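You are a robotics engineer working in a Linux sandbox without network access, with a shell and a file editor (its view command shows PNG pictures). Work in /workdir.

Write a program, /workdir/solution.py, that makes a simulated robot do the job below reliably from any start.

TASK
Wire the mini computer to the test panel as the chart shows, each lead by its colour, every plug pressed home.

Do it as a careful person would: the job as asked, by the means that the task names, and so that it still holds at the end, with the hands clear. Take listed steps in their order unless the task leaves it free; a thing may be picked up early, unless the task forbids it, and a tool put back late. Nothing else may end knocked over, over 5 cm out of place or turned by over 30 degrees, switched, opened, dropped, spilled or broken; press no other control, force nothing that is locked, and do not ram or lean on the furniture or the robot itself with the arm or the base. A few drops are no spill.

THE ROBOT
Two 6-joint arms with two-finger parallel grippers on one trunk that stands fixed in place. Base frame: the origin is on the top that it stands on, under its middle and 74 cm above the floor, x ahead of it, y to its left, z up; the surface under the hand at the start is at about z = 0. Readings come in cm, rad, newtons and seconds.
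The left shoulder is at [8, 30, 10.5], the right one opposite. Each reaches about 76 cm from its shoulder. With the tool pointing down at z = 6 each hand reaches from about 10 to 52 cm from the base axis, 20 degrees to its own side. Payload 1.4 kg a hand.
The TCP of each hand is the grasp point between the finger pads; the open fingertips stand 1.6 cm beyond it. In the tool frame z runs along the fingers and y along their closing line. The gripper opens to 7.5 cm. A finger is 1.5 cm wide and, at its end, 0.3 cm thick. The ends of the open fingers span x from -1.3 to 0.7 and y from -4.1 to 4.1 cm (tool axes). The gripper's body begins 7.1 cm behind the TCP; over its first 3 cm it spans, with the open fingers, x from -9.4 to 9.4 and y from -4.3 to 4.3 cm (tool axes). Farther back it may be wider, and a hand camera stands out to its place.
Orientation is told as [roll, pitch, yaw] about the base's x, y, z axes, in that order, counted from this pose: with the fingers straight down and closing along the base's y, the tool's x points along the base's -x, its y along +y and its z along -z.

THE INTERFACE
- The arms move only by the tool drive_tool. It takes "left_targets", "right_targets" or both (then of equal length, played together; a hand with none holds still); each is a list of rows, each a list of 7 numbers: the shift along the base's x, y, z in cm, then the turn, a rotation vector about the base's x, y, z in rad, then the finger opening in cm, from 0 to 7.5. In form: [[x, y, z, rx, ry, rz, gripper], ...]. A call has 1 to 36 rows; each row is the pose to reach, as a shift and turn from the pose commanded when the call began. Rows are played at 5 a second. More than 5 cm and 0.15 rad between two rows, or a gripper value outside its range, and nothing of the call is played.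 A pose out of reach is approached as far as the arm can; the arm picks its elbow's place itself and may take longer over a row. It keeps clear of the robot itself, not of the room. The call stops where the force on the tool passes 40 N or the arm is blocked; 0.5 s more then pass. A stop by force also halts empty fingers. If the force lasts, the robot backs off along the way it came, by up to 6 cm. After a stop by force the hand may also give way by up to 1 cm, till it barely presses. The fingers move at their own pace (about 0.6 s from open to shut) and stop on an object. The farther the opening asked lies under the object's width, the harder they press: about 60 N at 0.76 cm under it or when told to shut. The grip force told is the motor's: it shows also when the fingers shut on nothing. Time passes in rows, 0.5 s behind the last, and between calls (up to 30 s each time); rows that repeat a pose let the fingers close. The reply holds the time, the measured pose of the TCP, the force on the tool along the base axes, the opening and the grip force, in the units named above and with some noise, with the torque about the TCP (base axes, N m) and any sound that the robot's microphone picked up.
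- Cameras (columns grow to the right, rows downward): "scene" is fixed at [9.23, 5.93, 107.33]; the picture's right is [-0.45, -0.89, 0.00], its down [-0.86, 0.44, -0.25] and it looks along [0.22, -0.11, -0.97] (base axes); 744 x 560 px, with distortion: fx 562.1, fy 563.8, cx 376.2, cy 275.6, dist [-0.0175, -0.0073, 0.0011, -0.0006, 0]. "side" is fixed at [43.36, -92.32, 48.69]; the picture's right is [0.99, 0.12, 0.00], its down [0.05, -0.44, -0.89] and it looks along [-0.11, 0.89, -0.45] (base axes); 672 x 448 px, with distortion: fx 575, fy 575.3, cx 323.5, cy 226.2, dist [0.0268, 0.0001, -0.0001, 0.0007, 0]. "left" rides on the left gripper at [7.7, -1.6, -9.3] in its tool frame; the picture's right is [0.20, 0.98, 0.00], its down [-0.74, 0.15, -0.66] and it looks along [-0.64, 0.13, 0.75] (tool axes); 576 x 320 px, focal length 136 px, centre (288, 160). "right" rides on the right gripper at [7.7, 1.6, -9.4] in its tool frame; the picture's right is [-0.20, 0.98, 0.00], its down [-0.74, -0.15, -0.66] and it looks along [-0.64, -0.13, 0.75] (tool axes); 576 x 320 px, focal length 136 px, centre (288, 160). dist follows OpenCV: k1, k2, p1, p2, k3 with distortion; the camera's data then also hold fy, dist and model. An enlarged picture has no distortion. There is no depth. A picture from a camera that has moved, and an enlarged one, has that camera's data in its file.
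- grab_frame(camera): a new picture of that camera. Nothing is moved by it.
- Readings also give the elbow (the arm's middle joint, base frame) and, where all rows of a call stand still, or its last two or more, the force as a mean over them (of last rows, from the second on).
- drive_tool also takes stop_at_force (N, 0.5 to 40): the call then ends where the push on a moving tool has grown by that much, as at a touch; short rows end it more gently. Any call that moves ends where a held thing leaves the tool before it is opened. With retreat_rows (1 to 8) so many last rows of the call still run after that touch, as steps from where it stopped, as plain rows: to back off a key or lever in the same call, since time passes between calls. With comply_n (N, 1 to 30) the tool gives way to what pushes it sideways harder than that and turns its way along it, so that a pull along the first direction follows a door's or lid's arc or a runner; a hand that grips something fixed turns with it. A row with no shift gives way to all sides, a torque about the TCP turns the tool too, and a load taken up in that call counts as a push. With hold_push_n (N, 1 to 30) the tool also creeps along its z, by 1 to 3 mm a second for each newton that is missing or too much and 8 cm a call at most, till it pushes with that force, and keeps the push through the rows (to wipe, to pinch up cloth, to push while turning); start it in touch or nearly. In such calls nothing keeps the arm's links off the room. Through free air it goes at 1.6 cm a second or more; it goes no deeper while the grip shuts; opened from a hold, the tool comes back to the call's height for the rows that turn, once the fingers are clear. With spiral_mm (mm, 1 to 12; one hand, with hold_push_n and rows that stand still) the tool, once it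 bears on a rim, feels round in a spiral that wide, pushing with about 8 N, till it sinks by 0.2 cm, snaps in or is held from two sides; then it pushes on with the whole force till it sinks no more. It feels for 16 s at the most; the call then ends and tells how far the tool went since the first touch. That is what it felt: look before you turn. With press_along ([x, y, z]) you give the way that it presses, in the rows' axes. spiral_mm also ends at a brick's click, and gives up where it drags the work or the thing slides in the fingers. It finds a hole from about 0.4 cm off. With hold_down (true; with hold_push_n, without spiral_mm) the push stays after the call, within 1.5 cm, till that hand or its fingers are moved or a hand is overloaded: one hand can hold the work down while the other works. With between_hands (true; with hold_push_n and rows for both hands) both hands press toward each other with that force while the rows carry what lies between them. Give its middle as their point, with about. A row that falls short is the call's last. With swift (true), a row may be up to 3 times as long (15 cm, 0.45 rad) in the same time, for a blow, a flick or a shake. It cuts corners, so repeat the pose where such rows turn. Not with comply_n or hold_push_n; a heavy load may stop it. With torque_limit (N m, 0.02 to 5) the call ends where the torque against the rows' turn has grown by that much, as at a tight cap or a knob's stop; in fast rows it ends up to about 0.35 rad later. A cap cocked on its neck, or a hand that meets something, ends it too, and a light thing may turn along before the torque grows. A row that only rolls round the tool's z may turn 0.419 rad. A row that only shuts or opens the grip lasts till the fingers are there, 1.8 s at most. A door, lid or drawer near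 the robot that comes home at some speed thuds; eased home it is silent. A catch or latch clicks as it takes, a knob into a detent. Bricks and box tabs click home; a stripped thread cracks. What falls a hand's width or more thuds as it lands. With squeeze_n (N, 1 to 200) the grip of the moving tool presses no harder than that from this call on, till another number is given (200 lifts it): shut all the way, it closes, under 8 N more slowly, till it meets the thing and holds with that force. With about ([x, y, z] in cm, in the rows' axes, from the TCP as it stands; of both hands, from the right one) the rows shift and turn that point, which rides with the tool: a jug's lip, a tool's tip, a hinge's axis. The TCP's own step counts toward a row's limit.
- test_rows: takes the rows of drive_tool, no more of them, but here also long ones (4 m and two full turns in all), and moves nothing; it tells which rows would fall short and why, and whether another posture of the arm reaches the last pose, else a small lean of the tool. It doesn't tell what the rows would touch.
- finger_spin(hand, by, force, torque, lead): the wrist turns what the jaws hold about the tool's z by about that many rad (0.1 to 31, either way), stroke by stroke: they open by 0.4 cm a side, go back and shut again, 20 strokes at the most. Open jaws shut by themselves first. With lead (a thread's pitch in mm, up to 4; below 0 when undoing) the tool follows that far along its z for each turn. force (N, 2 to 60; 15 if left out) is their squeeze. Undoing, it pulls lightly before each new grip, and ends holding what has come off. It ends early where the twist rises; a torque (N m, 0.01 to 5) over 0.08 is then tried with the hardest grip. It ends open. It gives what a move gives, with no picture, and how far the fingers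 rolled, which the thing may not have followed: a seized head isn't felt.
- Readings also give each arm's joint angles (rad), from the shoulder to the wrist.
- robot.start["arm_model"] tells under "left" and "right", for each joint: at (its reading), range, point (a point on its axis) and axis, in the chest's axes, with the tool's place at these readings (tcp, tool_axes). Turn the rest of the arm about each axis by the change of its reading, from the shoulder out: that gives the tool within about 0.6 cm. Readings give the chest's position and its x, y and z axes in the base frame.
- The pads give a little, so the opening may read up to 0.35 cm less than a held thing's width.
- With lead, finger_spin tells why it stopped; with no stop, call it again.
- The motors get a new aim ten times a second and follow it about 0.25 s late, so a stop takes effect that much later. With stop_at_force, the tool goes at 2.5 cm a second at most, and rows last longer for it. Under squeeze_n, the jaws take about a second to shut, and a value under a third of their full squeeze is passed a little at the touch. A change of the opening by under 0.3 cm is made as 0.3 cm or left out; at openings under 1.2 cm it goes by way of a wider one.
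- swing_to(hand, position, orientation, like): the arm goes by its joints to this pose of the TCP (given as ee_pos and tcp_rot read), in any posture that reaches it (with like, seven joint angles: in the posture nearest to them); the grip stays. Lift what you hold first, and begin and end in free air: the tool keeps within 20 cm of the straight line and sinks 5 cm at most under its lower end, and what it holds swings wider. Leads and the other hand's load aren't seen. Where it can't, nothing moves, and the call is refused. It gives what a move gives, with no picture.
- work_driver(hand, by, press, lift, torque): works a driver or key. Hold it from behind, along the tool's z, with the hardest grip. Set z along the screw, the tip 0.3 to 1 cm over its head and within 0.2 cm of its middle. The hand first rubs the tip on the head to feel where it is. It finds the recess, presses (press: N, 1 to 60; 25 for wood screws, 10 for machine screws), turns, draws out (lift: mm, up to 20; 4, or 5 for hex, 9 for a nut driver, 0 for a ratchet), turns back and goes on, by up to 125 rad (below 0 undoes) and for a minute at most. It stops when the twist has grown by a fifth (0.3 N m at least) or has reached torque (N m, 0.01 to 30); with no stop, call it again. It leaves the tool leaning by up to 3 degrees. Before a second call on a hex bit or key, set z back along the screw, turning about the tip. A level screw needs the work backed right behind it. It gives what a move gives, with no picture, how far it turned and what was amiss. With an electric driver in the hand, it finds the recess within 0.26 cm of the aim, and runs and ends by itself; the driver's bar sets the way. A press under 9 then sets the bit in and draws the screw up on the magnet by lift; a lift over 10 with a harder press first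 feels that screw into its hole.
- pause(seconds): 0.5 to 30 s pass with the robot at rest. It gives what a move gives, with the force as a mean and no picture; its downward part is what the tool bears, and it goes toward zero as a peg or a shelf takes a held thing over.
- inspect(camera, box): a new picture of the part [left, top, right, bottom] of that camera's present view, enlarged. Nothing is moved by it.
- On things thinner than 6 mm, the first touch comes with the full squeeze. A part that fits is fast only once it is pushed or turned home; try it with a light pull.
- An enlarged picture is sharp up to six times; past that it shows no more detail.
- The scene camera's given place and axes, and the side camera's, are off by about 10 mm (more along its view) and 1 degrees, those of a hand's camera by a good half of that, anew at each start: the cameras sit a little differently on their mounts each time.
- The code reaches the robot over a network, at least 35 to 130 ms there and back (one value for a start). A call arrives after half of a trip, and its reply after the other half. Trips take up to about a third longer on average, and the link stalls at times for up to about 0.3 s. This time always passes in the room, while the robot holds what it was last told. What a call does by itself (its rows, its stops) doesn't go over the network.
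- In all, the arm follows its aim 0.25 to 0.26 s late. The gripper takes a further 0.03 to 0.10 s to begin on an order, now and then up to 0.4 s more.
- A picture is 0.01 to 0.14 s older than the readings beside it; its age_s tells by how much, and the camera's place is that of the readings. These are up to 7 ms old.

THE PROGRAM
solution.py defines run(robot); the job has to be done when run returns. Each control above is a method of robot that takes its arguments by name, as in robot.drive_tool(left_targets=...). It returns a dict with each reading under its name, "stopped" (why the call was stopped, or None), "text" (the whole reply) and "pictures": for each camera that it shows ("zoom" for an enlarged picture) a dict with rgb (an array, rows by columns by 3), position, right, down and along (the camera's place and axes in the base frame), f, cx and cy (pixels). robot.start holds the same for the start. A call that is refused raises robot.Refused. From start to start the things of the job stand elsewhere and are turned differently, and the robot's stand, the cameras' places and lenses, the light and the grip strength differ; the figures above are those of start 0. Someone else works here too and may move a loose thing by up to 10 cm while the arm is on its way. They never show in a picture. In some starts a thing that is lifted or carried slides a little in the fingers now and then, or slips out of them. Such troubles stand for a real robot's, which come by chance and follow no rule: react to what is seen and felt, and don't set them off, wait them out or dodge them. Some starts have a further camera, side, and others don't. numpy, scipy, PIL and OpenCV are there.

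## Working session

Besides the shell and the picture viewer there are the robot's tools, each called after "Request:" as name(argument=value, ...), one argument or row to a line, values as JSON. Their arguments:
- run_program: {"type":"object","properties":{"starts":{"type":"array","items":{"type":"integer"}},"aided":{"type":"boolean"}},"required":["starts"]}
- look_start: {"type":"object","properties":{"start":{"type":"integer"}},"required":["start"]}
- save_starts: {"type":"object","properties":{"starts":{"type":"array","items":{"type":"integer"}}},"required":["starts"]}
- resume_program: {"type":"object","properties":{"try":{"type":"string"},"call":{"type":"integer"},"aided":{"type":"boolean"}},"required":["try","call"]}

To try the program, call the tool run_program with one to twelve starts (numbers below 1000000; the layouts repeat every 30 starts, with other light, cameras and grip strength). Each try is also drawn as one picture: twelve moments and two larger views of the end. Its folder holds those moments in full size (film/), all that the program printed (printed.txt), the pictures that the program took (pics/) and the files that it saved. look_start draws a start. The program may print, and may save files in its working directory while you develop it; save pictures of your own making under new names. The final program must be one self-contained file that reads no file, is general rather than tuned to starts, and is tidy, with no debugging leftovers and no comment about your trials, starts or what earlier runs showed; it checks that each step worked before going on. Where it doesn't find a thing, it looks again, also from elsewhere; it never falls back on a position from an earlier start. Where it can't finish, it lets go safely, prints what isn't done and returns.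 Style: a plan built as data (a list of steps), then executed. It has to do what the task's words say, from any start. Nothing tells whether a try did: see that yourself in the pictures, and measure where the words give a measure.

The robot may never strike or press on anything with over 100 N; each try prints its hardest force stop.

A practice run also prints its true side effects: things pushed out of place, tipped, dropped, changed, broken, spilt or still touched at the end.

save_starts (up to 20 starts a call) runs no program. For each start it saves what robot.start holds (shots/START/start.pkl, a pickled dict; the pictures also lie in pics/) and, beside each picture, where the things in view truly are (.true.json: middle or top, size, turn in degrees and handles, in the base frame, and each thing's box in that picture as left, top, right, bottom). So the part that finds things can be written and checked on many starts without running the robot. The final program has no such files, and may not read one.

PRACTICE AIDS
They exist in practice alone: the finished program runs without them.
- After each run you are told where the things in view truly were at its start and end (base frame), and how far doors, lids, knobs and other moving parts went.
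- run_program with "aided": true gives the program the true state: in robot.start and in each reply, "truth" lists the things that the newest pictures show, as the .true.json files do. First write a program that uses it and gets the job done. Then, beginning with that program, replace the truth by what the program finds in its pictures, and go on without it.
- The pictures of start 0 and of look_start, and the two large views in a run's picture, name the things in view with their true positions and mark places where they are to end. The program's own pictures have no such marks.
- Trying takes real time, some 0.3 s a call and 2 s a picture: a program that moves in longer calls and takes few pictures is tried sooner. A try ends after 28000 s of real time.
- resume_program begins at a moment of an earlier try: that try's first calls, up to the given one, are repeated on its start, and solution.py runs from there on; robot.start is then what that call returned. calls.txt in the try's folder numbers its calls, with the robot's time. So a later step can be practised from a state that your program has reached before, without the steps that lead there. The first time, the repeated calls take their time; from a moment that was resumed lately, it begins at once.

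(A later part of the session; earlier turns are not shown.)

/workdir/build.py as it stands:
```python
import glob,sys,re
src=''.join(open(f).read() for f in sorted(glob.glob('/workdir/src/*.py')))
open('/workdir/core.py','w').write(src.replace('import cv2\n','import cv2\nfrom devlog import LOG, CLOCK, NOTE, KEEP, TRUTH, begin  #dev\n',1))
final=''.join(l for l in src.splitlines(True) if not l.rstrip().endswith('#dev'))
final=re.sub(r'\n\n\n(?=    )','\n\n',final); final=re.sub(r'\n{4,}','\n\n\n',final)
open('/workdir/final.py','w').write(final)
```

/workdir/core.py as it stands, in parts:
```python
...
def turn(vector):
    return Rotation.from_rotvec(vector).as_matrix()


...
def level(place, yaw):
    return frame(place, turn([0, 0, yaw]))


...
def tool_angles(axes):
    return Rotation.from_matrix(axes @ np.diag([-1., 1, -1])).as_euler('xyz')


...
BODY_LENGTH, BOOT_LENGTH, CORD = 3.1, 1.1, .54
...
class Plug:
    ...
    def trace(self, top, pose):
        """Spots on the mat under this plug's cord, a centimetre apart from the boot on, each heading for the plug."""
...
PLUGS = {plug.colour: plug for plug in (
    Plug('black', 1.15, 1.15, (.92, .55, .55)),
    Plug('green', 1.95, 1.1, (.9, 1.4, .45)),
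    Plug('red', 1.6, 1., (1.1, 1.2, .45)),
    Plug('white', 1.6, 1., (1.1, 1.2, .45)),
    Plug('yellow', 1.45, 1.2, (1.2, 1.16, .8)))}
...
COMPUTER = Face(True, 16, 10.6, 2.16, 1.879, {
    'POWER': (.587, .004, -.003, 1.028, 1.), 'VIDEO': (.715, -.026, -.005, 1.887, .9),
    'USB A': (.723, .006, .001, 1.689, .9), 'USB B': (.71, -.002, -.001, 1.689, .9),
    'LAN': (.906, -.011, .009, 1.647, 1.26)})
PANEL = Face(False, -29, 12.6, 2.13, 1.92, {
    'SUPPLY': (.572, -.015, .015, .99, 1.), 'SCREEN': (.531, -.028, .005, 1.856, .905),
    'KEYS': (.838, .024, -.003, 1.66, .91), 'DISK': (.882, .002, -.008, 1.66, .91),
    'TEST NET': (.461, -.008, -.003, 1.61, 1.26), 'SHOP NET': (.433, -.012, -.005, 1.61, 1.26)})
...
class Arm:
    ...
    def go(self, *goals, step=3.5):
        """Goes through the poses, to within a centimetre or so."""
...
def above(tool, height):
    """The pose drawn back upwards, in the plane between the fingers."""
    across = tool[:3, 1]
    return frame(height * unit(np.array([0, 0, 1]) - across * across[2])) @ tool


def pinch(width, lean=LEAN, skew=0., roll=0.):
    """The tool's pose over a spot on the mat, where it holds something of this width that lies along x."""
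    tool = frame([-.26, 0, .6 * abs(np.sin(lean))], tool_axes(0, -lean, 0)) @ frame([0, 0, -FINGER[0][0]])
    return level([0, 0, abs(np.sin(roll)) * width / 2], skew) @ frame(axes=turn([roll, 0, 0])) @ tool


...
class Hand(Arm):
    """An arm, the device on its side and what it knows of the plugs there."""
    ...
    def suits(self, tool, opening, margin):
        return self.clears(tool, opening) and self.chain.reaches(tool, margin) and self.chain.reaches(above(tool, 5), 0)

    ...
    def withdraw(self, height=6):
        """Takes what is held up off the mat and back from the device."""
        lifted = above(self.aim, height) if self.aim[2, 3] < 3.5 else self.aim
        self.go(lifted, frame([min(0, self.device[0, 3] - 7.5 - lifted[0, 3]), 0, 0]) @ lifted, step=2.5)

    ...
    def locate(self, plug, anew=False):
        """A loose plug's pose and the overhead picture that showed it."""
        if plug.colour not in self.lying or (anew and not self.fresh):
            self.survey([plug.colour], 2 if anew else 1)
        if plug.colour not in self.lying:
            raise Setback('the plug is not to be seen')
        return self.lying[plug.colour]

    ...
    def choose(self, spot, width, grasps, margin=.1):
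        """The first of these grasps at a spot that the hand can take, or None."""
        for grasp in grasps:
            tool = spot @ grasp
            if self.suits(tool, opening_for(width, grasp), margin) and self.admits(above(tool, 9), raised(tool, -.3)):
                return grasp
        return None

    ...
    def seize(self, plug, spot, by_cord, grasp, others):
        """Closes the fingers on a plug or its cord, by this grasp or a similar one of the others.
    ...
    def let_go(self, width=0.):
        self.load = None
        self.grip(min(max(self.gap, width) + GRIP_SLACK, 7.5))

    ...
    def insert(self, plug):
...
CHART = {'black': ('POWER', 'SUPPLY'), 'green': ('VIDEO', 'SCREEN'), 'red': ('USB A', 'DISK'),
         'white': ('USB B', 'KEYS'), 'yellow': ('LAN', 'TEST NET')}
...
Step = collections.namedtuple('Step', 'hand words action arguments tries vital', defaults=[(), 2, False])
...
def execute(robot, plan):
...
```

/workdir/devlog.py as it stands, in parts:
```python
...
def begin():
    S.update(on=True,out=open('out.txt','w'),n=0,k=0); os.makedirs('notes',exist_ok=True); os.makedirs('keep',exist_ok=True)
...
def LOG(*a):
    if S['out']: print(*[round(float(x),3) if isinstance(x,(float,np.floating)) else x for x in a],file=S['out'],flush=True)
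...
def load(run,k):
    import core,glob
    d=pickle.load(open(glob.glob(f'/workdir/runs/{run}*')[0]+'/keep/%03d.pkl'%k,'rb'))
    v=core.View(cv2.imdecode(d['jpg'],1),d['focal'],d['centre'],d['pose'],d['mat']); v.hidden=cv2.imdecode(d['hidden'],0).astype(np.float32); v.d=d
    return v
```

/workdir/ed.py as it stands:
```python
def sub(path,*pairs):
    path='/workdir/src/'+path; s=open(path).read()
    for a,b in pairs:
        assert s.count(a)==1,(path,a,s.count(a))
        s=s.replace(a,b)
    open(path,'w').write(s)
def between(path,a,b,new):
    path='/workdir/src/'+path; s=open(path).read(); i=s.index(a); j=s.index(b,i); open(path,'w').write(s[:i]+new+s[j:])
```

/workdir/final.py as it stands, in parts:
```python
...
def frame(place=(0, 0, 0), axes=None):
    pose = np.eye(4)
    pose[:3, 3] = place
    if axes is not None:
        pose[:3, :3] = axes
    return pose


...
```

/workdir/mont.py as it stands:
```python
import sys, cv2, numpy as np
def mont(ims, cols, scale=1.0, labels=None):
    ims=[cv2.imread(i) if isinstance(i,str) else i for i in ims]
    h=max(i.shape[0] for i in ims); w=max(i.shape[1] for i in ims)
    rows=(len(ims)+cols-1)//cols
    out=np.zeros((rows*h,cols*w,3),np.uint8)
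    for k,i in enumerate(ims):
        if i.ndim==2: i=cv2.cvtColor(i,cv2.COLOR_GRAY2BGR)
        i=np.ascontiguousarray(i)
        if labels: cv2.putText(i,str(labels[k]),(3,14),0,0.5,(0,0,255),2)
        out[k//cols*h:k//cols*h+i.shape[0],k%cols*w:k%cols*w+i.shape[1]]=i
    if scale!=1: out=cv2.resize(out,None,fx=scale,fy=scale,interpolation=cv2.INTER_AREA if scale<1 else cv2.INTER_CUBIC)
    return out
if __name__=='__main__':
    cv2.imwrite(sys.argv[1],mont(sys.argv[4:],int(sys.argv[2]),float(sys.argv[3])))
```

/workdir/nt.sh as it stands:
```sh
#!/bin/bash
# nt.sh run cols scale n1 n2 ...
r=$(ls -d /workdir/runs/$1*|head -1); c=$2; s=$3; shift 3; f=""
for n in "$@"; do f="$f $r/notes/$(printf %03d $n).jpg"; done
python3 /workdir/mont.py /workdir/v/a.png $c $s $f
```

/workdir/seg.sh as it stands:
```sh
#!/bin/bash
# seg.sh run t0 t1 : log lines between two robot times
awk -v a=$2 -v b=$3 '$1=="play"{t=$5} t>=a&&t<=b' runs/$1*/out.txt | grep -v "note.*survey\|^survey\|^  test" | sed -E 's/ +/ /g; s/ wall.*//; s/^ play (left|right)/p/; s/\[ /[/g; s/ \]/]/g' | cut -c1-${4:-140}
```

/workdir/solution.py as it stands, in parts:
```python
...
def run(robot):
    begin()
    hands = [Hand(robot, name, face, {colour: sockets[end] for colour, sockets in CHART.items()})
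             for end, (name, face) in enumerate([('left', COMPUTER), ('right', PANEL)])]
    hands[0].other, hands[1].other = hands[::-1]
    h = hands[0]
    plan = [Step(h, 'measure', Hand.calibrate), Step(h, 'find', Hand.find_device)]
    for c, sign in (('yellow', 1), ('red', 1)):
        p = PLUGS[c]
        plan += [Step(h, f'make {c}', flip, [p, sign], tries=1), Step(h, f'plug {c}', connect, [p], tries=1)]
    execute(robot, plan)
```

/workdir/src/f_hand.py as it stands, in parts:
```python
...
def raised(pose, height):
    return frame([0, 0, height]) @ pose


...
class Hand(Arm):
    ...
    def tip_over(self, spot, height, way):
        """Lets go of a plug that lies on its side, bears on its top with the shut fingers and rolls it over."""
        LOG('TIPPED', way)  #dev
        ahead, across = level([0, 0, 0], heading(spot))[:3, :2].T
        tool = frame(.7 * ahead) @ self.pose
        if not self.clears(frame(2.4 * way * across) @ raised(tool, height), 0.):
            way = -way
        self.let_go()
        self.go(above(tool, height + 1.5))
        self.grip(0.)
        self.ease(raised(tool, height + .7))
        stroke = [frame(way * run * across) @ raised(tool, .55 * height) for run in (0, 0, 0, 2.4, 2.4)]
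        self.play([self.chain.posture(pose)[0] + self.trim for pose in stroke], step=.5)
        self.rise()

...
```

Request:
run_program(
  starts=[21,24],
)

```text
start 21: the program ran to its end; ended at 194 s after 113 calls; force stops 1, the hardest at 40 N; side effects: none; picture: runs/026_start21/film.png
truly, at the start (base frame, cm): black test lead middle [18.4, -5.8, 0.3]; black lead plug middle [26.4, 25.4, 0.6], turned -12.0 degrees; black lead plug middle [13.0, -37.5, 0.6], turned 172.0 degrees; green test lead middle [33.9, -2.0, 0.3]; green lead plug middle [31.9, 29.8, 0.6], turned -1.0 degrees; green lead plug middle [33.4, -33.9, 0.6], turned -180.0 degrees; red test lead middle [20.4, -1.3, 0.4]; red lead plug middle [22.6, 30.7, 0.5], turned -4.0 degrees; red lead plug middle [17.8, -33.2, 0.5], turned 174.0 degrees; white test lead middle [31.1, -12.6, 0.3]; white lead plug middle [35.4, 19.2, 0.5], turned -8.0 degrees; white lead plug middle [28.0, -44.8, 0.5], turned 174.0 degrees; yellow test lead middle [20.6, -9.5, 0.4]; yellow lead plug middle [21.3, 22.6, 0.6], turned -1.0 degrees; yellow lead plug middle [19.7, -41.7, 0.6], turned 177.0 degrees; spacer middle [20.8, -52.3, 1.7], turned -90.0 degrees
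truly, at the end (base frame, cm): black test lead middle [18.2, -5.3, 0.3]; black lead plug middle [25.9, 26.0, 0.6], turned -21.0 degrees; black lead plug middle [13.0, -37.2, 0.6], turned 175.0 degrees; green test lead middle [33.9, -2.0, 0.3]; green lead plug middle [31.9, 29.8, 0.6], turned -1.0 degrees; green lead plug middle [33.4, -33.9, 0.6], turned -180.0 degrees; red test lead middle [23.0, -3.2, 1.1]; red lead plug middle [39.0, 15.0, 4.5], turned -90.0 degrees; red lead plug middle [17.2, -33.0, 0.5], turned 161.0 degrees; white test lead middle [31.1, -12.6, 0.3]; white lead plug middle [35.4, 19.2, 0.5], turned -8.0 degrees; white lead plug middle [28.0, -44.8, 0.5], turned 174.0 degrees; yellow test lead middle [22.9, -10.8, 1.1]; yellow lead plug middle [39.1, 7.0, 4.6], turned -90.0 degrees; yellow lead plug middle [19.7, -41.1, 0.6], turned 176.0 degrees; spacer middle [20.8, -52.3, 1.7], turned -90.0 degrees
The left hand was to make red, but: the fingers did not close on the lead alone

start 24: the program ran to its end; ended at 206 s after 118 calls; force stops 0; side effects: none; picture: runs/026_start24/film.png
truly, at the start (base frame, cm): black test lead middle [21.3, -0.3, 0.3]; black lead plug middle [26.4, 31.2, 0.6], turned -1.0 degrees; black lead plug middle [16.2, -31.7, 0.6], turned -179.0 degrees; green test lead middle [34.7, -8.5, 0.3]; green lead plug middle [35.2, 23.8, 0.6], turned -1.0 degrees; green lead plug middle [34.4, -40.9, 0.6], turned 179.0 degrees; red test lead middle [17.8, -11.4, 0.3]; red lead plug middle [17.0, 20.6, 0.5], turned 3.0 degrees; red lead plug middle [17.9, -43.5, 0.5], turned 172.0 degrees; white test lead middle [29.7, -9.4, 0.2]; white lead plug middle [28.8, 23.1, 0.5], turned 2.0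 degrees; white lead plug middle [30.7, -41.8, 0.5], turned -178.0 degrees; yellow test lead middle [22.3, -8.5, 0.3]; yellow lead plug middle [22.8, 23.8, 0.6], turned -1.0 degrees; yellow lead plug middle [21.9, -40.8, 0.6], turned 179.0 degrees; thumb nut middle [25.2, -52.3, 1.6], turned 180.0 degrees
truly, at the end (base frame, cm): black test lead middle [21.9, 0.0, 0.3]; black lead plug middle [26.5, 31.8, 0.6], turned 1.0 degrees; black lead plug middle [16.2, -31.6, 0.6], turned 179.0 degrees; green test lead middle [34.7, -8.5, 0.3]; green lead plug middle [35.2, 23.8, 0.6], turned -1.0 degrees; green lead plug middle [34.4, -40.9, 0.6], turned 179.0 degrees; red test lead middle [22.2, -9.2, 1.3]; red lead plug middle [39.0, 15.0, 4.5], turned -90.0 degrees; red lead plug middle [17.9, -40.5, 0.5], turned -178.0 degrees; white test lead middle [29.7, -9.4, 0.2]; white lead plug middle [28.8, 23.1, 0.5], turned 2.0 degrees; white lead plug middle [30.7, -41.8, 0.5], turned -178.0 degrees; yellow test lead middle [23.0, -10.2, 0.9]; yellow lead plug middle [39.0, 7.0, 4.5], turned -90.0 degrees; yellow lead plug middle [21.9, -40.6, 0.6], turned 175.0 degrees; thumb nut middle [25.2, -52.3, 1.6], turned 180.0 degrees
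```

```bash
cd /workdir; python3 sm.py 026_start21; python3 sm.py 026_start24; for r in 21 24; do grep -A7 TIPPED runs/026_start$r/out.txt | sed -E 's/ +/ /g; s/ wall.*//' | grep -v "^ note" | cut -c1-130; done; grep "DONE\|STEP" runs/026*/out.txt | cut -c6-90
```

```text
10 L yellow(room): | S2 0.85(20.9 22.8)89 | grip -0.07 n4 | TIPPED 1 
42 L yellow: 0.85(20.9 22.8)89 | S2 0.85(20.7 22.9)75 | STOP row 4 (left hand): the force on the tool passed its limit a | grip -0.1 n8 | felt -0.275 | DONE 
98 L red(room): 0.83(25.5 30.1)59 | grip 0.33 n14 | !! the fingers did not close on the lead alone n14 
118 L red: 0.83(25.5 30.1)59 | S2 0.70(26.1 29.6)51 | SHIFT i2 r1.6 n18 | grip -0.39 n20 | bed(26 19)49 c-2.6 | S1 0.67(27.8 14.4)-21 | grip -0.12 n23 | DONE

10 L yellow(room): | S2 0.83(22.4 23.1)89 | grip -0.11 n4 | TIPPED 1 
43 L yellow: 0.83(22.4 23.1)89 | S2 0.82(22.7 23.2)75 | grip -0.11 n8 | felt -0.294 | DONE 
100 L red(room): 0.81(16.6 19.9)89 | S2 0.81(16.6 19.9)89 | SHIFT i0 r2.2 n15 | grip -0.1 n17 | bed(21 19)49 c-2.9 | S2 0.82(20.2 18.4)59 | grip -0.14 n21 | TIPPED 1 
161 L red: 0.82(20.2 18.4)59 | S2 0.81(20.1 18.5)59 | grip -0.12 n25 | DONE
TIPPED 1
 play left 4 t 33.2 at [21.42 21.7 1.79] err [ 0.02 -0.07 0.23 -0.45 -0.41 0.2 ] F [-0.4, 0.0, 2.5] gap 2.67
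 play left 2 t 34.2 at [21.46 22.31 4.12] err [-0.16 -0.04 -0.4 -0.19 0.16 0.22] F [-1.0, -0.8, -0.4] gap 2.67
 play left 4 t 35.8 at [21.41 22.44 4.13] err [-0.21 0.09 -0.39 0.07 0.61 -0.02] F [-0.8, 0.5, -0.9] gap 0.0
 play left 11 t 38.5 at [21.55 22.39 3.73] err [-0.1 0.01 -0.01 0.09 0.11 -0.22] F [0.7, 0.7, 0.0] gap 0.0
 play left 11 t 41.3 at [21.04 22.31 3. ] err [ 1.64 -0.75 0.51 -1.12 -3.51 -0. ] F [3.6, -0.7, 3.5] gap 0.0
 play left 4 t 42.8 at [19.44 23.34 10.08] err [ 0.05 0.28 -0.42 0.98 0.06 -0.26] F [0.8, 1.1, -1.1] gap 0.0
STEP left plug yellow 42.8
TIPPED 1
 play left 4 t 33.4 at [22.82 22. 1.72] err [ 0.61 -0.23 0.33 -0.33 -1.48 -0.01] F [0.6, -0.7, 2.3] gap 2.63
 play left 2 t 34.4 at [22.52 22.64 3.99] err [-0.17 -0.14 -0.4 0.27 -0.09 0.11] F [-1.4, -0.7, -0.9] gap 2.64
 play left 4 t 36.0 at [22.46 22.8 4. ] err [-0.23 0.02 -0.39 0.37 0.2 0.2 ] F [-0.4, -1.7, 0.1] gap 0.0
 play left 11 t 38.8 at [22.64 22.8 3.59] err [-0.03 0.05 -0.03 -0.09 -0.18 0.07] F [0.1, -0.4, 0.1] gap 0.0
 play left 11 t 41.6 at [22.09 22.87 2.91] err [ 1.7 -0.62 0.52 -1.31 -3.48 0.31] F [3.4, -0.8, 3.5] gap 0.0
 play left 4 t 43.0 at [20.65 23.78 10.05] err [ 0.12 0.34 -0.45 0.7 0.04 0.11] F [0.1, 2.1, -2.1] gap 0.0
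STEP left plug yellow 43.0
--
TIPPED 1
 play left 4 t 151.3 at [19.51 18.15 1.75] err [-0.11 0.21 0.38 0.22 0.2 -0.07] F [-1.7, 0.5, 4.2] gap 2.76
 play left 2 t 152.3 at [19.97 18.42 3.93] err [-0.21 -0.18 -0.3 -0.2 0.43 0.12] F [-1.1, -0.5, -1.2] gap 2.77
 play left 4 t 153.9 at [19.9 18.5 3.94] err [-0.28 -0.1 -0.29 0.03 0.59 0.01] F [0.2, -1.2, -1.9] gap 0.0
 play left 11 t 156.8 at [20.12 18.52 3.38] err [-0.02 -0.05 -0.12 -0.07 0.07 0.12] F [-1.5, 0.5, -0.8] gap 0.0
 play left 11 t 159.6 at [19.42 18.87 2.71] err [ 1.35 -1.02 0.33 -1.95 -2.35 0.3 ] F [3.8, -1.4, 3.0] gap 0.0
 play left 4 t 161.0 at [18.57 19.94 10.15] err [ 0.24 0.21 -0.34 0.62 0.14 0.32] F [0.0, 2.4, -0.8] gap 0.0
STEP left plug red 161.0
026_start21/out.txt:STEP left measure 0.0 wall 0/0
026_start21/out.txt:STEP left find 7.1 wall 11/1
026_start21/out.txt:STEP left make yellow 10.8 wall 19/3
026_start21/out.txt:STEP left plug yellow 42.8 wall 84/7
026_start21/out.txt:DONE yellow snap
026_start21/out.txt:STEP left make red 98.9 wall 238/11
026_start21/out.txt:STEP left plug red 118.4 wall 274/12
026_start21/out.txt:DONE red snap
026_start24/out.txt:STEP left measure 0.0 wall 0/0
026_start24/out.txt:STEP left find 7.1 wall 9/1
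026_start24/out.txt:STEP left make yellow 10.8 wall 17/3
026_start24/out.txt:STEP left plug yellow 43.0 wall 72/6
026_start24/out.txt:DONE yellow snap
026_start24/out.txt:STEP left make red 100.0 wall 224/11
026_start24/out.txt:STEP left plug red 161.0 wall 308/18
026_start24/out.txt:DONE red snap
```

```bash
cd /workdir; python3 - <<'E'
from ed import *
sub('f_hand.py',
("(0, 0, 0, 2.4, 2.4)]","(0, 0, 0, 4.5, 4.5)]"),("raised(tool, .55 * height)","raised(tool, height - .45)"),("frame(2.4 * way","frame(4 * way"))
E
python3 build.py; sed -i "s/(('yellow', 1), ('red', 1))/(('yellow', 1), ('white', 1))/" solution.py
```

```text
(no output)
```

Request:
run_program(
  starts=[24,26],
)

```text
start 24: the program ran to its end; ended at 165 s after 92 calls; force stops 0; side effects: none; picture: runs/027_start24/film.png
truly, at the start (base frame, cm): black test lead middle [21.3, -0.3, 0.3]; black lead plug middle [26.4, 31.2, 0.6], turned -1.0 degrees; black lead plug middle [16.2, -31.7, 0.6], turned -179.0 degrees; green test lead middle [34.7, -8.5, 0.3]; green lead plug middle [35.2, 23.8, 0.6], turned -1.0 degrees; green lead plug middle [34.4, -40.9, 0.6], turned 179.0 degrees; red test lead middle [17.8, -11.4, 0.3]; red lead plug middle [17.0, 20.6, 0.5], turned 3.0 degrees; red lead plug middle [17.9, -43.5, 0.5], turned 172.0 degrees; white test lead middle [29.7, -9.4, 0.2]; white lead plug middle [28.8, 23.1, 0.5], turned 2.0 degrees; white lead plug middle [30.7, -41.8, 0.5], turned -178.0 degrees; yellow test lead middle [22.3, -8.5, 0.3]; yellow lead plug middle [22.8, 23.8, 0.6], turned -1.0 degrees; yellow lead plug middle [21.9, -40.8, 0.6], turned 179.0 degrees; thumb nut middle [25.2, -52.3, 1.6], turned 180.0 degrees
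truly, at the end (base frame, cm): black test lead middle [21.3, -0.3, 0.3]; black lead plug middle [26.5, 31.2, 0.6], turned 3.0 degrees; black lead plug middle [16.2, -31.7, 0.6], turned -178.0 degrees; green test lead middle [34.7, -8.5, 0.3]; green lead plug middle [35.2, 23.8, 0.6], turned -1.0 degrees; green lead plug middle [34.4, -40.9, 0.6], turned 179.0 degrees; red test lead middle [17.8, -11.4, 0.3]; red lead plug middle [17.0, 20.6, 0.5], turned 3.0 degrees; red lead plug middle [17.9, -43.5, 0.5], turned 172.0 degrees; white test lead middle [28.3, -10.3, 0.9]; white lead plug middle [39.0, 11.0, 4.5], turned -90.0 degrees; white lead plug middle [30.7, -41.3, 0.5], turned -178.0 degrees; yellow test lead middle [22.5, -10.6, 1.0]; yellow lead plug middle [39.0, 7.0, 4.5], turned -90.0 degrees; yellow lead plug middle [22.0, -40.7, 0.6], turned 172.0 degrees; thumb nut middle [25.2, -52.3, 1.6], turned 180.0 degrees

start 26: the program ran to its end; ended at 190 s after 103 calls; force stops 0; side effects: none; picture: runs/027_start26/film.png
truly, at the start (base frame, cm): black test lead middle [32.0, 3.4, 0.3]; black lead plug middle [31.7, 35.7, 0.6], turned 1.0 degrees; black lead plug middle [32.3, -29.0, 0.6], turned -179.0 degrees; green test lead middle [25.9, 1.6, 0.3]; green lead plug middle [24.2, 33.5, 0.6], turned 1.0 degrees; green lead plug middle [27.5, -30.5, 0.6], turned -176.0 degrees; red test lead middle [15.8, 6.2, 0.3]; red lead plug middle [17.7, 37.8, 0.5], turned -4.0 degrees; red lead plug middle [11.8, -24.2, 0.5], turned -170.0 degrees; white test lead middle [24.0, -9.6, 0.2]; white lead plug middle [26.0, 22.6, 0.5], turned -3.0 degrees; white lead plug middle [22.4, -42.0, 0.5], turned 177.0 degrees; yellow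 test lead middle [13.5, -11.7, 0.3]; yellow lead plug middle [16.0, 20.0, 0.6], turned -7.0 degrees; yellow lead plug middle [13.8, -43.9, 0.6], turned 178.0 degrees; wiring chart middle [56.5, -7.0, 17.9], turned -90.0 degrees
truly, at the end (base frame, cm): black test lead middle [32.0, 3.4, 0.3]; black lead plug middle [31.7, 35.7, 0.6], turned 1.0 degrees; black lead plug middle [32.3, -29.0, 0.6], turned -179.0 degrees; green test lead middle [23.8, 1.4, 0.3]; green lead plug middle [24.2, 33.5, 0.6], turned 0.0 degrees; green lead plug middle [27.5, -30.5, 0.6], turned -175.0 degrees; red test lead middle [15.4, 5.6, 0.3]; red lead plug middle [17.7, 37.8, 0.5], turned -4.0 degrees; red lead plug middle [11.3, -26.0, 0.5], turned -179.0 degrees; white test lead middle [23.1, -10.0, 1.0]; white lead plug middle [34.0, 10.9, 4.7], turned -89.0 degrees; white lead plug middle [22.4, -41.2, 0.5], turned 176.0 degrees; yellow test lead middle [19.6, -7.9, 1.0]; yellow lead plug middle [34.0, 7.0, 4.6], turned -90.0 degrees; yellow lead plug middle [14.2, -36.0, 0.6], turned 149.0 degrees; wiring chart middle [56.5, -7.0, 17.9], turned -90.0 degrees
```

```bash
cd /workdir; python3 sm.py 027_start24; python3 sm.py 027_start26; for r in 24 26; do grep -A6 TIPPED runs/027_start$r/out.txt | sed -E 's/ +/ /g; s/ wall.*//' | grep "left 1[0-9]" | cut -c1-130; done; ./nt.sh 027_start24 4 .8 4 7 8 9; grep "DONE" runs/027*/out.txt | cut -c6-90
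```

```text
10 L yellow(room): | S2 0.84(22.4 23.1)89 | grip -0.11 n4 | TIPPED 1 
44 L yellow: 0.84(22.4 23.1)89 | S2 0.83(22.5 23.5)83 | grip -0.11 n8 | DONE 
95 L white(room): 0.84(28.6 22.5)89 | grip -0.12 n13 | TIPPED 1 
120 L white: 0.84(28.6 22.5)89 | S1 0.86(28.6 22.6)89 | HIGH 0.401 | grip -0.14 n16 | DONE

11 L yellow(room): | S2 0.78(16.2 19.1)81 | SHIFT i5 r1.9 n3 | grip -0.34 n5 | bed(29 30)92 c2.8 | S1 0.81(28.6 28.3)89 | grip -0.12 n8 | TIPPED 1 
74 L yellow: 0.81(28.6 28.3)89 | S1 0.80(28.8 28.4)83 | grip -0.12 n11 | DONE 
121 L white(room): 0.81(26.4 21.8)89 | grip -0.12 n16 | TIPPED 1 
146 L white: 0.81(26.4 21.8)89 | S1 0.85(26.5 21.9)81 | grip -0.12 n19 | DONE
 play left 11 t 39.1 at [22.48 22.81 3.64] err [-0.03 0.03 0.01 -0.13 -0.11 0.11] F [-0.9, 0.0, 0.4] gap 0.0
 play left 16 t 42.9 at [18.71 24.08 2.59] err [ 0.47 -0.1 0.11 -0.05 -0.62 -0.11] F [2.9, -0.4, 0.5] gap 0.0
 play left 11 t 114.7 at [28.88 22.21 3.36] err [-0.01 0.01 -0.15 0.08 0.13 -0.06] F [0.3, 0.6, 0.1] gap 0.0
 play left 16 t 118.6 at [24.84 22.82 2.33] err [ 0.53 0.1 -0.01 0.48 -0.26 -0.25] F [2.7, -0.5, 0.2] gap 0.0
 play left 11 t 69.3 at [28.44 27.96 3.64] err [-0.04 -0.04 -0.11 -0.05 0.15 -0.01] F [0.0, -0.8, 0.0] gap 0.0
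 play left 16 t 73.2 at [24.53 28.22 2.64] err [ 0.57 0.12 0.07 0.11 -0.25 -0.19] F [3.3, 0.3, 1.2] gap 0.0
 play left 11 t 141.6 at [25.7 21.09 3.56] err [-0.03 -0.05 -0.05 0.12 0.08 -0.06] F [0.6, -0.7, 0.0] gap 0.0
 play left 16 t 145.4 at [21.92 22.5 2.53] err [ 0.49 -0.17 0.15 -0.05 -0.48 -0.11] F [3.8, -0.4, -0.2] gap 0.0
027_start24/out.txt:DONE yellow snap
027_start24/out.txt:DONE white snap
027_start26/out.txt:DONE yellow snap
027_start26/out.txt:DONE white snap
```

```bash
cd /workdir; cat > solution.py <<'E'
import sys; sys.path.insert(0,'/workdir')
from core import *
def flip(hand, plug, y):
    hand.rolls[plug.colour] = itertools.cycle([1])
    pose, top = hand.locate(plug, anew=True)
    spot = plug.trace(top, pose)[1]
    grasp = hand.choose(spot, CORD, [pinch(CORD, l, 0, r) for r in (.18, 0) for l in (0, -.23, .23)])
    hand.seize(plug, spot, True, grasp, [grasp])
    hold = hand.load[1]; hand.withdraw(7)
    for back in (11, 9, 7, 13):
        tool = level([hand.device[0, 3] - back, y, .6], 0) @ frame([0, 0, 1.3], turn([-1.3, 0, 0])) @ hold
        if hand.suits(tool, 3., .03): break
    LOG('ROLL', back, tool_angles(tool[:3, :3]))
    hand.go(raised(tool, 7), raised(tool, .6), step=2.5); hand.let_go()
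    hand.go(above(hand.aim, 3), raised(above(hand.aim, 3), 9))
def run(robot):
    begin()
    hands = [Hand(robot, name, face, {colour: sockets[end] for colour, sockets in CHART.items()})
             for end, (name, face) in enumerate([('left', COMPUTER), ('right', PANEL)])]
    hands[0].other, hands[1].other = hands[::-1]
    h = hands[0]
    plan = [Step(h, 'measure', Hand.calibrate), Step(h, 'find', Hand.find_device)]
    for c, y in (('yellow', 12), ('white', 15)):
        p = PLUGS[c]
        plan += [Step(h, f'make {c}', flip, [p, y], tries=1), Step(h, f'plug {c}', connect, [p], tries=1)]
    execute(robot, plan)
E
```

```text
(no output)
```

Request:
run_program(
  starts=[24],
)

```text
start 24: the program ran to its end; ended at 207 s after 118 calls; force stops 0; side effects: none; picture: runs/028_start24/film.png
truly, at the start (base frame, cm): black test lead middle [21.3, -0.3, 0.3]; black lead plug middle [26.4, 31.2, 0.6], turned -1.0 degrees; black lead plug middle [16.2, -31.7, 0.6], turned -179.0 degrees; green test lead middle [34.7, -8.5, 0.3]; green lead plug middle [35.2, 23.8, 0.6], turned -1.0 degrees; green lead plug middle [34.4, -40.9, 0.6], turned 179.0 degrees; red test lead middle [17.8, -11.4, 0.3]; red lead plug middle [17.0, 20.6, 0.5], turned 3.0 degrees; red lead plug middle [17.9, -43.5, 0.5], turned 172.0 degrees; white test lead middle [29.7, -9.4, 0.2]; white lead plug middle [28.8, 23.1, 0.5], turned 2.0 degrees; white lead plug middle [30.7, -41.8, 0.5], turned -178.0 degrees; yellow test lead middle [22.3, -8.5, 0.3]; yellow lead plug middle [22.8, 23.8, 0.6], turned -1.0 degrees; yellow lead plug middle [21.9, -40.8, 0.6], turned 179.0 degrees; thumb nut middle [25.2, -52.3, 1.6], turned 180.0 degrees
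truly, at the end (base frame, cm): black test lead middle [21.2, -0.3, 0.3]; black lead plug middle [26.4, 31.2, 0.6], turned -1.0 degrees; black lead plug middle [16.2, -31.7, 0.6], turned -178.0 degrees; green test lead middle [34.7, -8.5, 0.3]; green lead plug middle [35.2, 23.8, 0.6], turned -1.0 degrees; green lead plug middle [34.4, -40.9, 0.6], turned 179.0 degrees; red test lead middle [16.9, -11.6, 0.3]; red lead plug middle [17.0, 20.3, 0.5], turned -12.0 degrees; red lead plug middle [17.9, -43.5, 0.5], turned 172.0 degrees; white test lead middle [22.9, -10.2, 0.4]; white lead plug middle [28.7, 10.8, 0.6], turned -95.0 degrees; white lead plug middle [30.8, -40.0, 0.5], turned -178.0 degrees; yellow test lead middle [22.3, -10.5, 1.1]; yellow lead plug middle [39.0, 7.0, 4.5], turned -90.0 degrees; yellow lead plug middle [21.9, -40.8, 0.6], turned 176.0 degrees; thumb nut middle [25.2, -52.3, 1.6], turned 180.0 degrees
The left hand was to plug white, but: the plug does not go in
```

```bash
cd /workdir; python3 sm.py 028; grep -A6 TIPPED runs/028*/out.txt | sed -E 's/ +/ /g; s/ wall.*//' | grep "left 1[0-9]" | cut -c1-130;  grep "DONE\|ROLL" runs/028*/out.txt; ./seg.sh 028 150 210 150 | grep -v "^p [0-9] \|^sight"
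```

```text
10 L yellow(room): | S2 0.83(22.4 23.1)89 | HIGH 0.364 | grip -0.28 n4 
42 L yellow: 0.83(22.4 23.1)89 | S1 0.63(27.1 12.3)0 | grip -0.11 n7 | DONE 
87 L white(room): 0.86(28.6 22.5)89 | S2 0.84(28.5 22.6)89 | grip -0.32 n14 
117 L white: 0.84(28.5 22.6)89 | S1 0.67(27.5 16.0)6 | grip 0.1 n18 | felt 0.508 | !! the plug does not go in n29 | bed(28 11)34 c-2.7
ROLL 11 [-1.17  0.24 -0.17]
DONE yellow snap
ROLL 11 [-1.16  0.19 -0.2 ]
p 11 t 151.4 at [35.49 11.11 5.29] err [-0.22 0.13 -0.22 0.19 0.29 -0.01] F [-0.2, -0.5, -0.4] gap 1.7
tip [-0.91 0.07 -0.05 0.13 -0.04 -0.08]
p 11 t 154.2 at [36.53 10.97 5.21] err [-0.16 0.04 -0.33 0.32 0.38 -0.04] F [0.1, -1.4, -0.6] gap 1.7
tip [0.13 -0.06 -0.13 0.18 0.07 -0.05]
p 11 t 157.1 at [36.59 10.9 5.26] err [-0.13 0.04 -0.15 0.11 0.07 -0.13] F [-1.8, 1.5, -0.1] gap 1.7
tip [0.19 -0.15 -0.07 0.13 -0.15 -0.2]
p 18 t 161.0 at [36.77 10.95 5.36] err [-0. 0.16 -0.09 0.06 0.01 0.36] F [0.3, 0.1, -0.8] gap 1.7
STOP stopped in row 13 (left hand): the arm was blocked; the commanded pose is now the measured one
tip [0.26 -0.08 -0. 0.04 -0.27 0.04]
p 19 t 164.6 at [36.77 10.96 5.37] err [-0.07 0.12 -0.14 0. 0.13 0.56] F [-0.9, 0.2, -0.9] gap 1.7
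STOP stopped in row 11 (left hand): the arm was blocked; the commanded pose is now the measured one
tip [0.26 -0.05 -0.01 -0.12 -0.17 0.47]
 note 22 plug white 0.31 keep 23
held 0.312 [0.6 -0. 0.24 0.43 -3.41 1.02]
 note 23 face 12/12 keep 24
tip [0.73 -0.23 0.22 0.27 -3.57 1.09]
 note 24 plug white 0.25 keep 25
held 0.25 [0. 0. 0. 0. 0. 0.]
corner 0.048 -1.337
 note 25 face 9/9 keep 26
p 12 t 175.6 at [35.66 11.27 5.38] err [0.38 0.13 -0.1 0.06 -0.54 0.81] F [0.7, -0.3, 0.1] gap 1.7
 note 26 face 11/11 keep 27
tip [-0.24 0.13 0.06 -0.09 -1.03 0.67]
p 11 t 178.6 at [35.23 11.14 5.43] err [0.34 0.08 -0.1 0.07 -0.78 0.6] F [0.0, 0.3, -1.0] gap 1.7
tip [-0.66 -0.04 0.08 -0.01 -0.49 0.02]
p 12 t 181.6 at [36.41 11.12 5.38] err [0.36 0.05 -0.12 0.07 -0.61 0.69] F [-0.6, -1.1, -0.1] gap 1.7
tip [0.51 -0.05 -0.01 -0.03 0.02 0.09]
felt 0.508
p 11 t 184.4 at [35.73 11.15 5.27] err [0.42 0.02 -0.03 0.06 -0.61 0.63] F [-1.0, 0.4, 0.1] gap 1.7
 note 27 face 11/11 keep 28
tip [-0.69 -0.09 0.06 -0.05 0. -0.04]
p 11 t 187.5 at [36.51 11.16 5.18] err [0.4 -0.01 -0.01 -0.05 -0.74 0.5] F [0.6, -0.4, -0.4] gap 1.7
tip [0.12 -0.07 0.05 -0.13 -0.13 -0.12]
p 11 t 190.3 at [36.65 11.05 5.22] err [0.53 -0.06 -0.01 0.08 -0.9 0.28] F [0.1, 0.5, -0.6] gap 1.7
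tip [0.25 -0.21 0.11 -0.12 -0.41 -0.46]
p 18 t 194.1 at [36.81 11.19 5.29] err [0.56 0.2 0.02 0.33 -0.95 0.28] F [-0.9, 1.0, -1.3] gap 1.69
STOP stopped in row 12 (left hand): the arm was blocked; the commanded pose is now the measured one
tip [0.29 -0.14 0.15 0.15 -0.51 -1.04]
p 20 t 197.8 at [36.79 11.22 5.29] err [0.5 0.12 -0.01 -0.03 -0.78 0.69] F [-1.1, 0.4, -0.3] gap 1.69
STOP stopped in row 11 (left hand): the arm was blocked; the commanded pose is now the measured one
tip [0.29 -0.13 0.15 0.2 -0.39 -1.01]
 note 28 plug white 0.31 keep 29
held 0.314 [0.49 -0.08 0.15 -0.78 -8.62 -3.41]
 note 29 face 9/9 keep 30
tip [0.69 -0.38 0.39 -0.76 -9.08 -4.67]
SETBACK the plug does not go in
bed [28.24 11.12 0.5] 34.377 -2.718
p 11 t 204.2 at [27.7 10.17 2.83] err [0.53 -0.17 0.68 0.05 -0.52 0.69] F [1.6, 0.9, 0.9] gap 1.69
laid 1.69
```

```bash
cd /workdir; ./nt.sh 028 3 1 4 6 7 14 17 18 19 22 28
```

```text
(no output)
```

View /workdir/v/a.png

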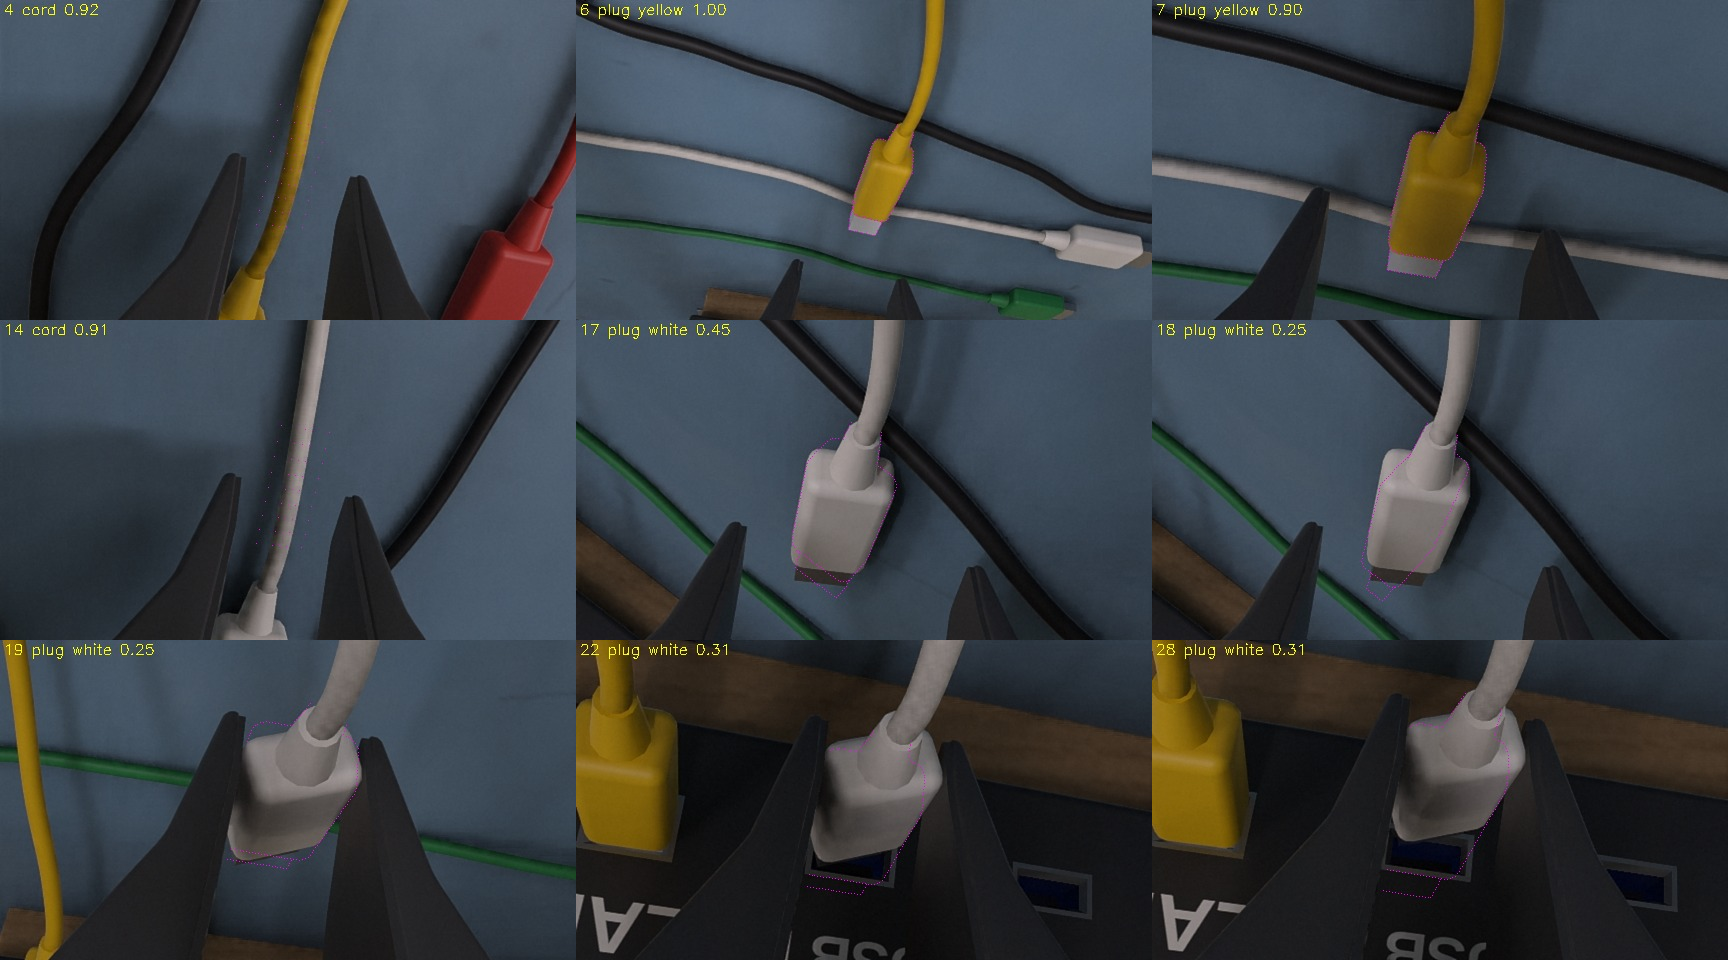

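```bash
cd /workdir; for r in 023_start48 024_start42 024_start44 024_start46 024_start40 023_start50 023_start34; do echo "== $r"; python3 sm.py $r | grep -i -B1 -A2 "\(yellow.*grip -0.\(2[6-9]\|3[0-2]\) n[0-9]* | !! the fingers\)\|green.*grip -0.[89]\|\(red\|white\).*grip -0.[67]" | cut -c1-260; done
```

```text
== 023_start48
== 024_start42
197 L yellow: 0.90(28.6 28.6)83 | grip -0.1 n29 | !! the plug sits askew in the fingers n30 | bed(21 13)34 c3.6 
222 L yellow: 0.90(28.6 28.6)83 | S3 0.62(18.4 15.7)59 | grip -0.29 n35 | !! the fingers did not close on the lead alone n35 
247 L yellow: 0.62(18.4 15.7)59 | S8 0.50(18.1 16.4)45 | SHIFT i0 r1.6 n44 | grip -0.31 n46 | !! the fingers did not close on the lead alone n46 
284 L yellow: 0.50(18.1 16.4)45 | S8 0.42(18.7 16.2)51 | SHIFT i1 r2.5 n55 | grip -0.22 n57 | bed(26 25)63 c3.4 | S2 0.61(25.4 24.3)53 | !! the plug is not where it was n61 
338 L red: 0.83(12.7 18.4)96 | S2 0.83(12.7 18.4)96 | SHIFT i1 r6.1 n64 | grip -0.33 n66 | bed(21 15)34 c2.1 | S2 0.84(21.6 16.7)36 | grip -0.14 n70 | DONE | S8 
436 L yellow: 0.53(25.2 24.4)59 | SHIFT i1 r5.1 n87 | grip -0.22 n89 | bed(21 19)49 c3.3 | S2 0.67(22.0 19.1)66 | grip -0.29 n93 | !! the fingers did not close on the lead alone n93 
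479 L yellow: 0.67(22.0 19.1)66 | S2 0.55(22.3 19.1)59 | SHIFT i1 r4.5 n96 | grip -0.24 n98 | bed(21 13)34 c2.5 | S8 0.66(20.7 13.5)68 | !! the plug is not where it was n107 
528 L yellow: 0.66(20.7 13.5)68 | S8 0.56(20.7 13.6)68 | SHIFT i1 r2.5 n116 | grip -0.29 n118 | bed(25 13)49 c0.0 | S2 0.63(27.0 13.3)38 | !! the plug is not where it was n121 
--
960 R black: 0.47(32.7 -51.1)-173 | S8 0.51(30.8 -27.5)-90 | SHIFT i19 r1.8 n209 | grip -0.37 n211 | bed(27 -36)-92 c3.3 | S3 0.59(30.8 -27.5)-59 | SHIFT i0 r1.8 n215 | grip -0.07 n217 | bed(32 -15)-49 c3.7 | S1 0.56(34.6 -16.8)-15 | grip -0.07 n220 | DONE 
1072 R yellow: 0.55(23.5 -27.5)-83 | grip -0.29 n225 | !! the fingers did not close on the lead alone n225 
1087 R yellow: 0.55(23.5 -27.5)-83 | S2 0.65(23.2 -27.1)-75 | SHIFT i2 r1.7 n228 | grip -0.33 n230 | bed(30 -23)-49 c3.1 | S1 0.79(31.1 -22.1)-38 | grip -0.31 n233 | !! the fingers did not close on the lead alone n233 
1133 R yellow: 0.79(31.1 -22.1)-38 | S2 0.67(31.6 -22.2)-38 | SHIFT i1 r2.2 n237 | grip -0.35 n239 | bed(28 -23)-49 c2.2 | S3 0.64(29.3 -22.6)-38 | SHIFT i1 r1.5 n243 | grip -0.37 n245 | bed(32 -13)-49 c2.8 | S1 0.59(34.3 -11.6)0 | !! the plug is not where it 
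1194 R yellow: 0.59(34.3 -11.6)0 | S2 0.60(33.5 -12.4)0 | SHIFT i1 r2.7 n251 | grip -0.33 n253 | bed(31 -13)-34 c2.6 | S2 0.67(33.0 -12.2)-8 | SHIFT i1 r2.3 n256 | grip -0.37 n258 | bed(31 -13)-34 c2.6 | S2 0.67(32.7 -11.6)-8 | SHIFT i1 r2.0 n261 | grip -0.37 
1363 R red: 0.87(15.5 -37.0)-96 | S2 0.87(15.5 -37.0)-96 | SHIFT i11 r6.6 n286 | grip -0.33 n288 | bed(25 -36)-92 c5.2 | S2 0.85(21.3 -31.6)-120 | grip -0.1 n292 | DONE | S2 
1448 R yellow: 0.79(33.3 -13.6)-15 | STOP row 5 (right hand): the force on the tool passed its limit  | grip -0.31 n304 | !! the fingers did not close on the lead alone n304 
1462 R yellow: 0.79(33.3 -13.6)-15 | S2 0.67(33.1 -13.6)-15 | SHIFT i1 r2.5 n307 | grip -0.31 n309 | bed(31 -13)-34 c2.3 | S2 0.67(31.8 -12.9)-21 | SHIFT i1 r1.3 n312 | grip -0.37 n314 | bed(30 -13)-49 c1.9 | S2 0.81(31.0 -12.1)-21 | grip -0.29 n318 | !! the f
1528 R yellow: 0.81(31.0 -12.1)-21 | S2 0.68(31.1 -11.9)-21 | SHIFT i0 r2.5 n321 | !! the plug is not where it was n323 
1541 R yellow: 0.68(31.1 -11.9)-21 | S2 0.58(31.1 -11.9)-21 | SHIFT i6 r1.2 n326 | grip -0.33 n328 | bed(31 -13)-34 c1.4 | S2 0.58(30.2 -11.8)-8 | SHIFT i2 r0.6 n331 | grip -0.24 n333 | bed(31 -13)-34 c1.7 | S8 0.52(31.6 -11.9)-15 | SHIFT i1 r0.8 n342 | grip -
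1656 R yellow: 0.56(30.7 -13.9)-21 | SHIFT i5 r0.9 n357 | grip -0.35 n359 | bed(21 -15)-34 c1.9 | S2 0.78(20.4 -14.3)-36 | grip -0.29 n363 | !! the fingers did not close on the lead alone n363 
1696 R yellow: 0.78(20.4 -14.3)-36 | S2 0.67(20.5 -14.3)-36 | SHIFT i1 r4.4 n366 | grip -0.33 n368 | bed(31 -13)-49 c2.8 | S8 0.55(32.0 -11.5)-6 | SHIFT i12 r2.4 n377 | STOP row 5 (right hand): the force on the tool passed its limit  | grip -0.33 n379 | bed(31
1765 R yellow: 0.73(30.2 -17.2)23 | S2 0.65(30.3 -17.1)23 | SHIFT i6 r2.4 n385 | grip -0.35 n387 | bed(31 -23)-34 c2.3 | S3 0.82(24.5 -24.1)-36 | !! the plug is not where it was n392 
== 024_start44
== 024_start46
== 024_start40
889 R red: 0.83(12.3 -28.4)-105 | S2 0.85(12.4 -28.5)-96 | SHIFT i7 r1.6 n202 | grip -0.32 n204 | bed(26 -28)-77 c3.7 | S1 0.87(25.2 -26.9)-66 | grip -0.12 n207 | DONE 
964 R yellow: 0.55(17.5 -40.0)-83 | S2 0.74(17.6 -40.2)-83 | SHIFT i0 r2.5 n213 | grip -0.32 n215 | !! the fingers did not close on the lead alone n215 
987 R yellow: 0.74(17.6 -40.2)-83 | S2 0.65(17.8 -40.1)-83 | SHIFT i17 r3.0 n218 | grip -0.41 n220 | grip -0.34 n220 | bed(27 -36)-77 c3.5 | S2 0.66(19.2 -28.7)-96 | SHIFT i1 r3.2 n223 | grip -0.34 n225 | bed(26 -30)-77 c4.1 | S1 0.78(26.1 -31.1)-75 | grip -0.
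1105 R green: 0.63(29.9 -26.9)-66 | SHIFT i7 r2.1 n241 | grip -0.32 n243 | bed(25 -25)-63 c0.0 | S2 0.77(29.3 -18.3)-53 | SHIFT i1 r2.2 n247 | grip -0.54 n249 | grip -0.54 n249 | !! the fingers did not close on the lead alone n249 
== 023_start50
== 023_start34
```

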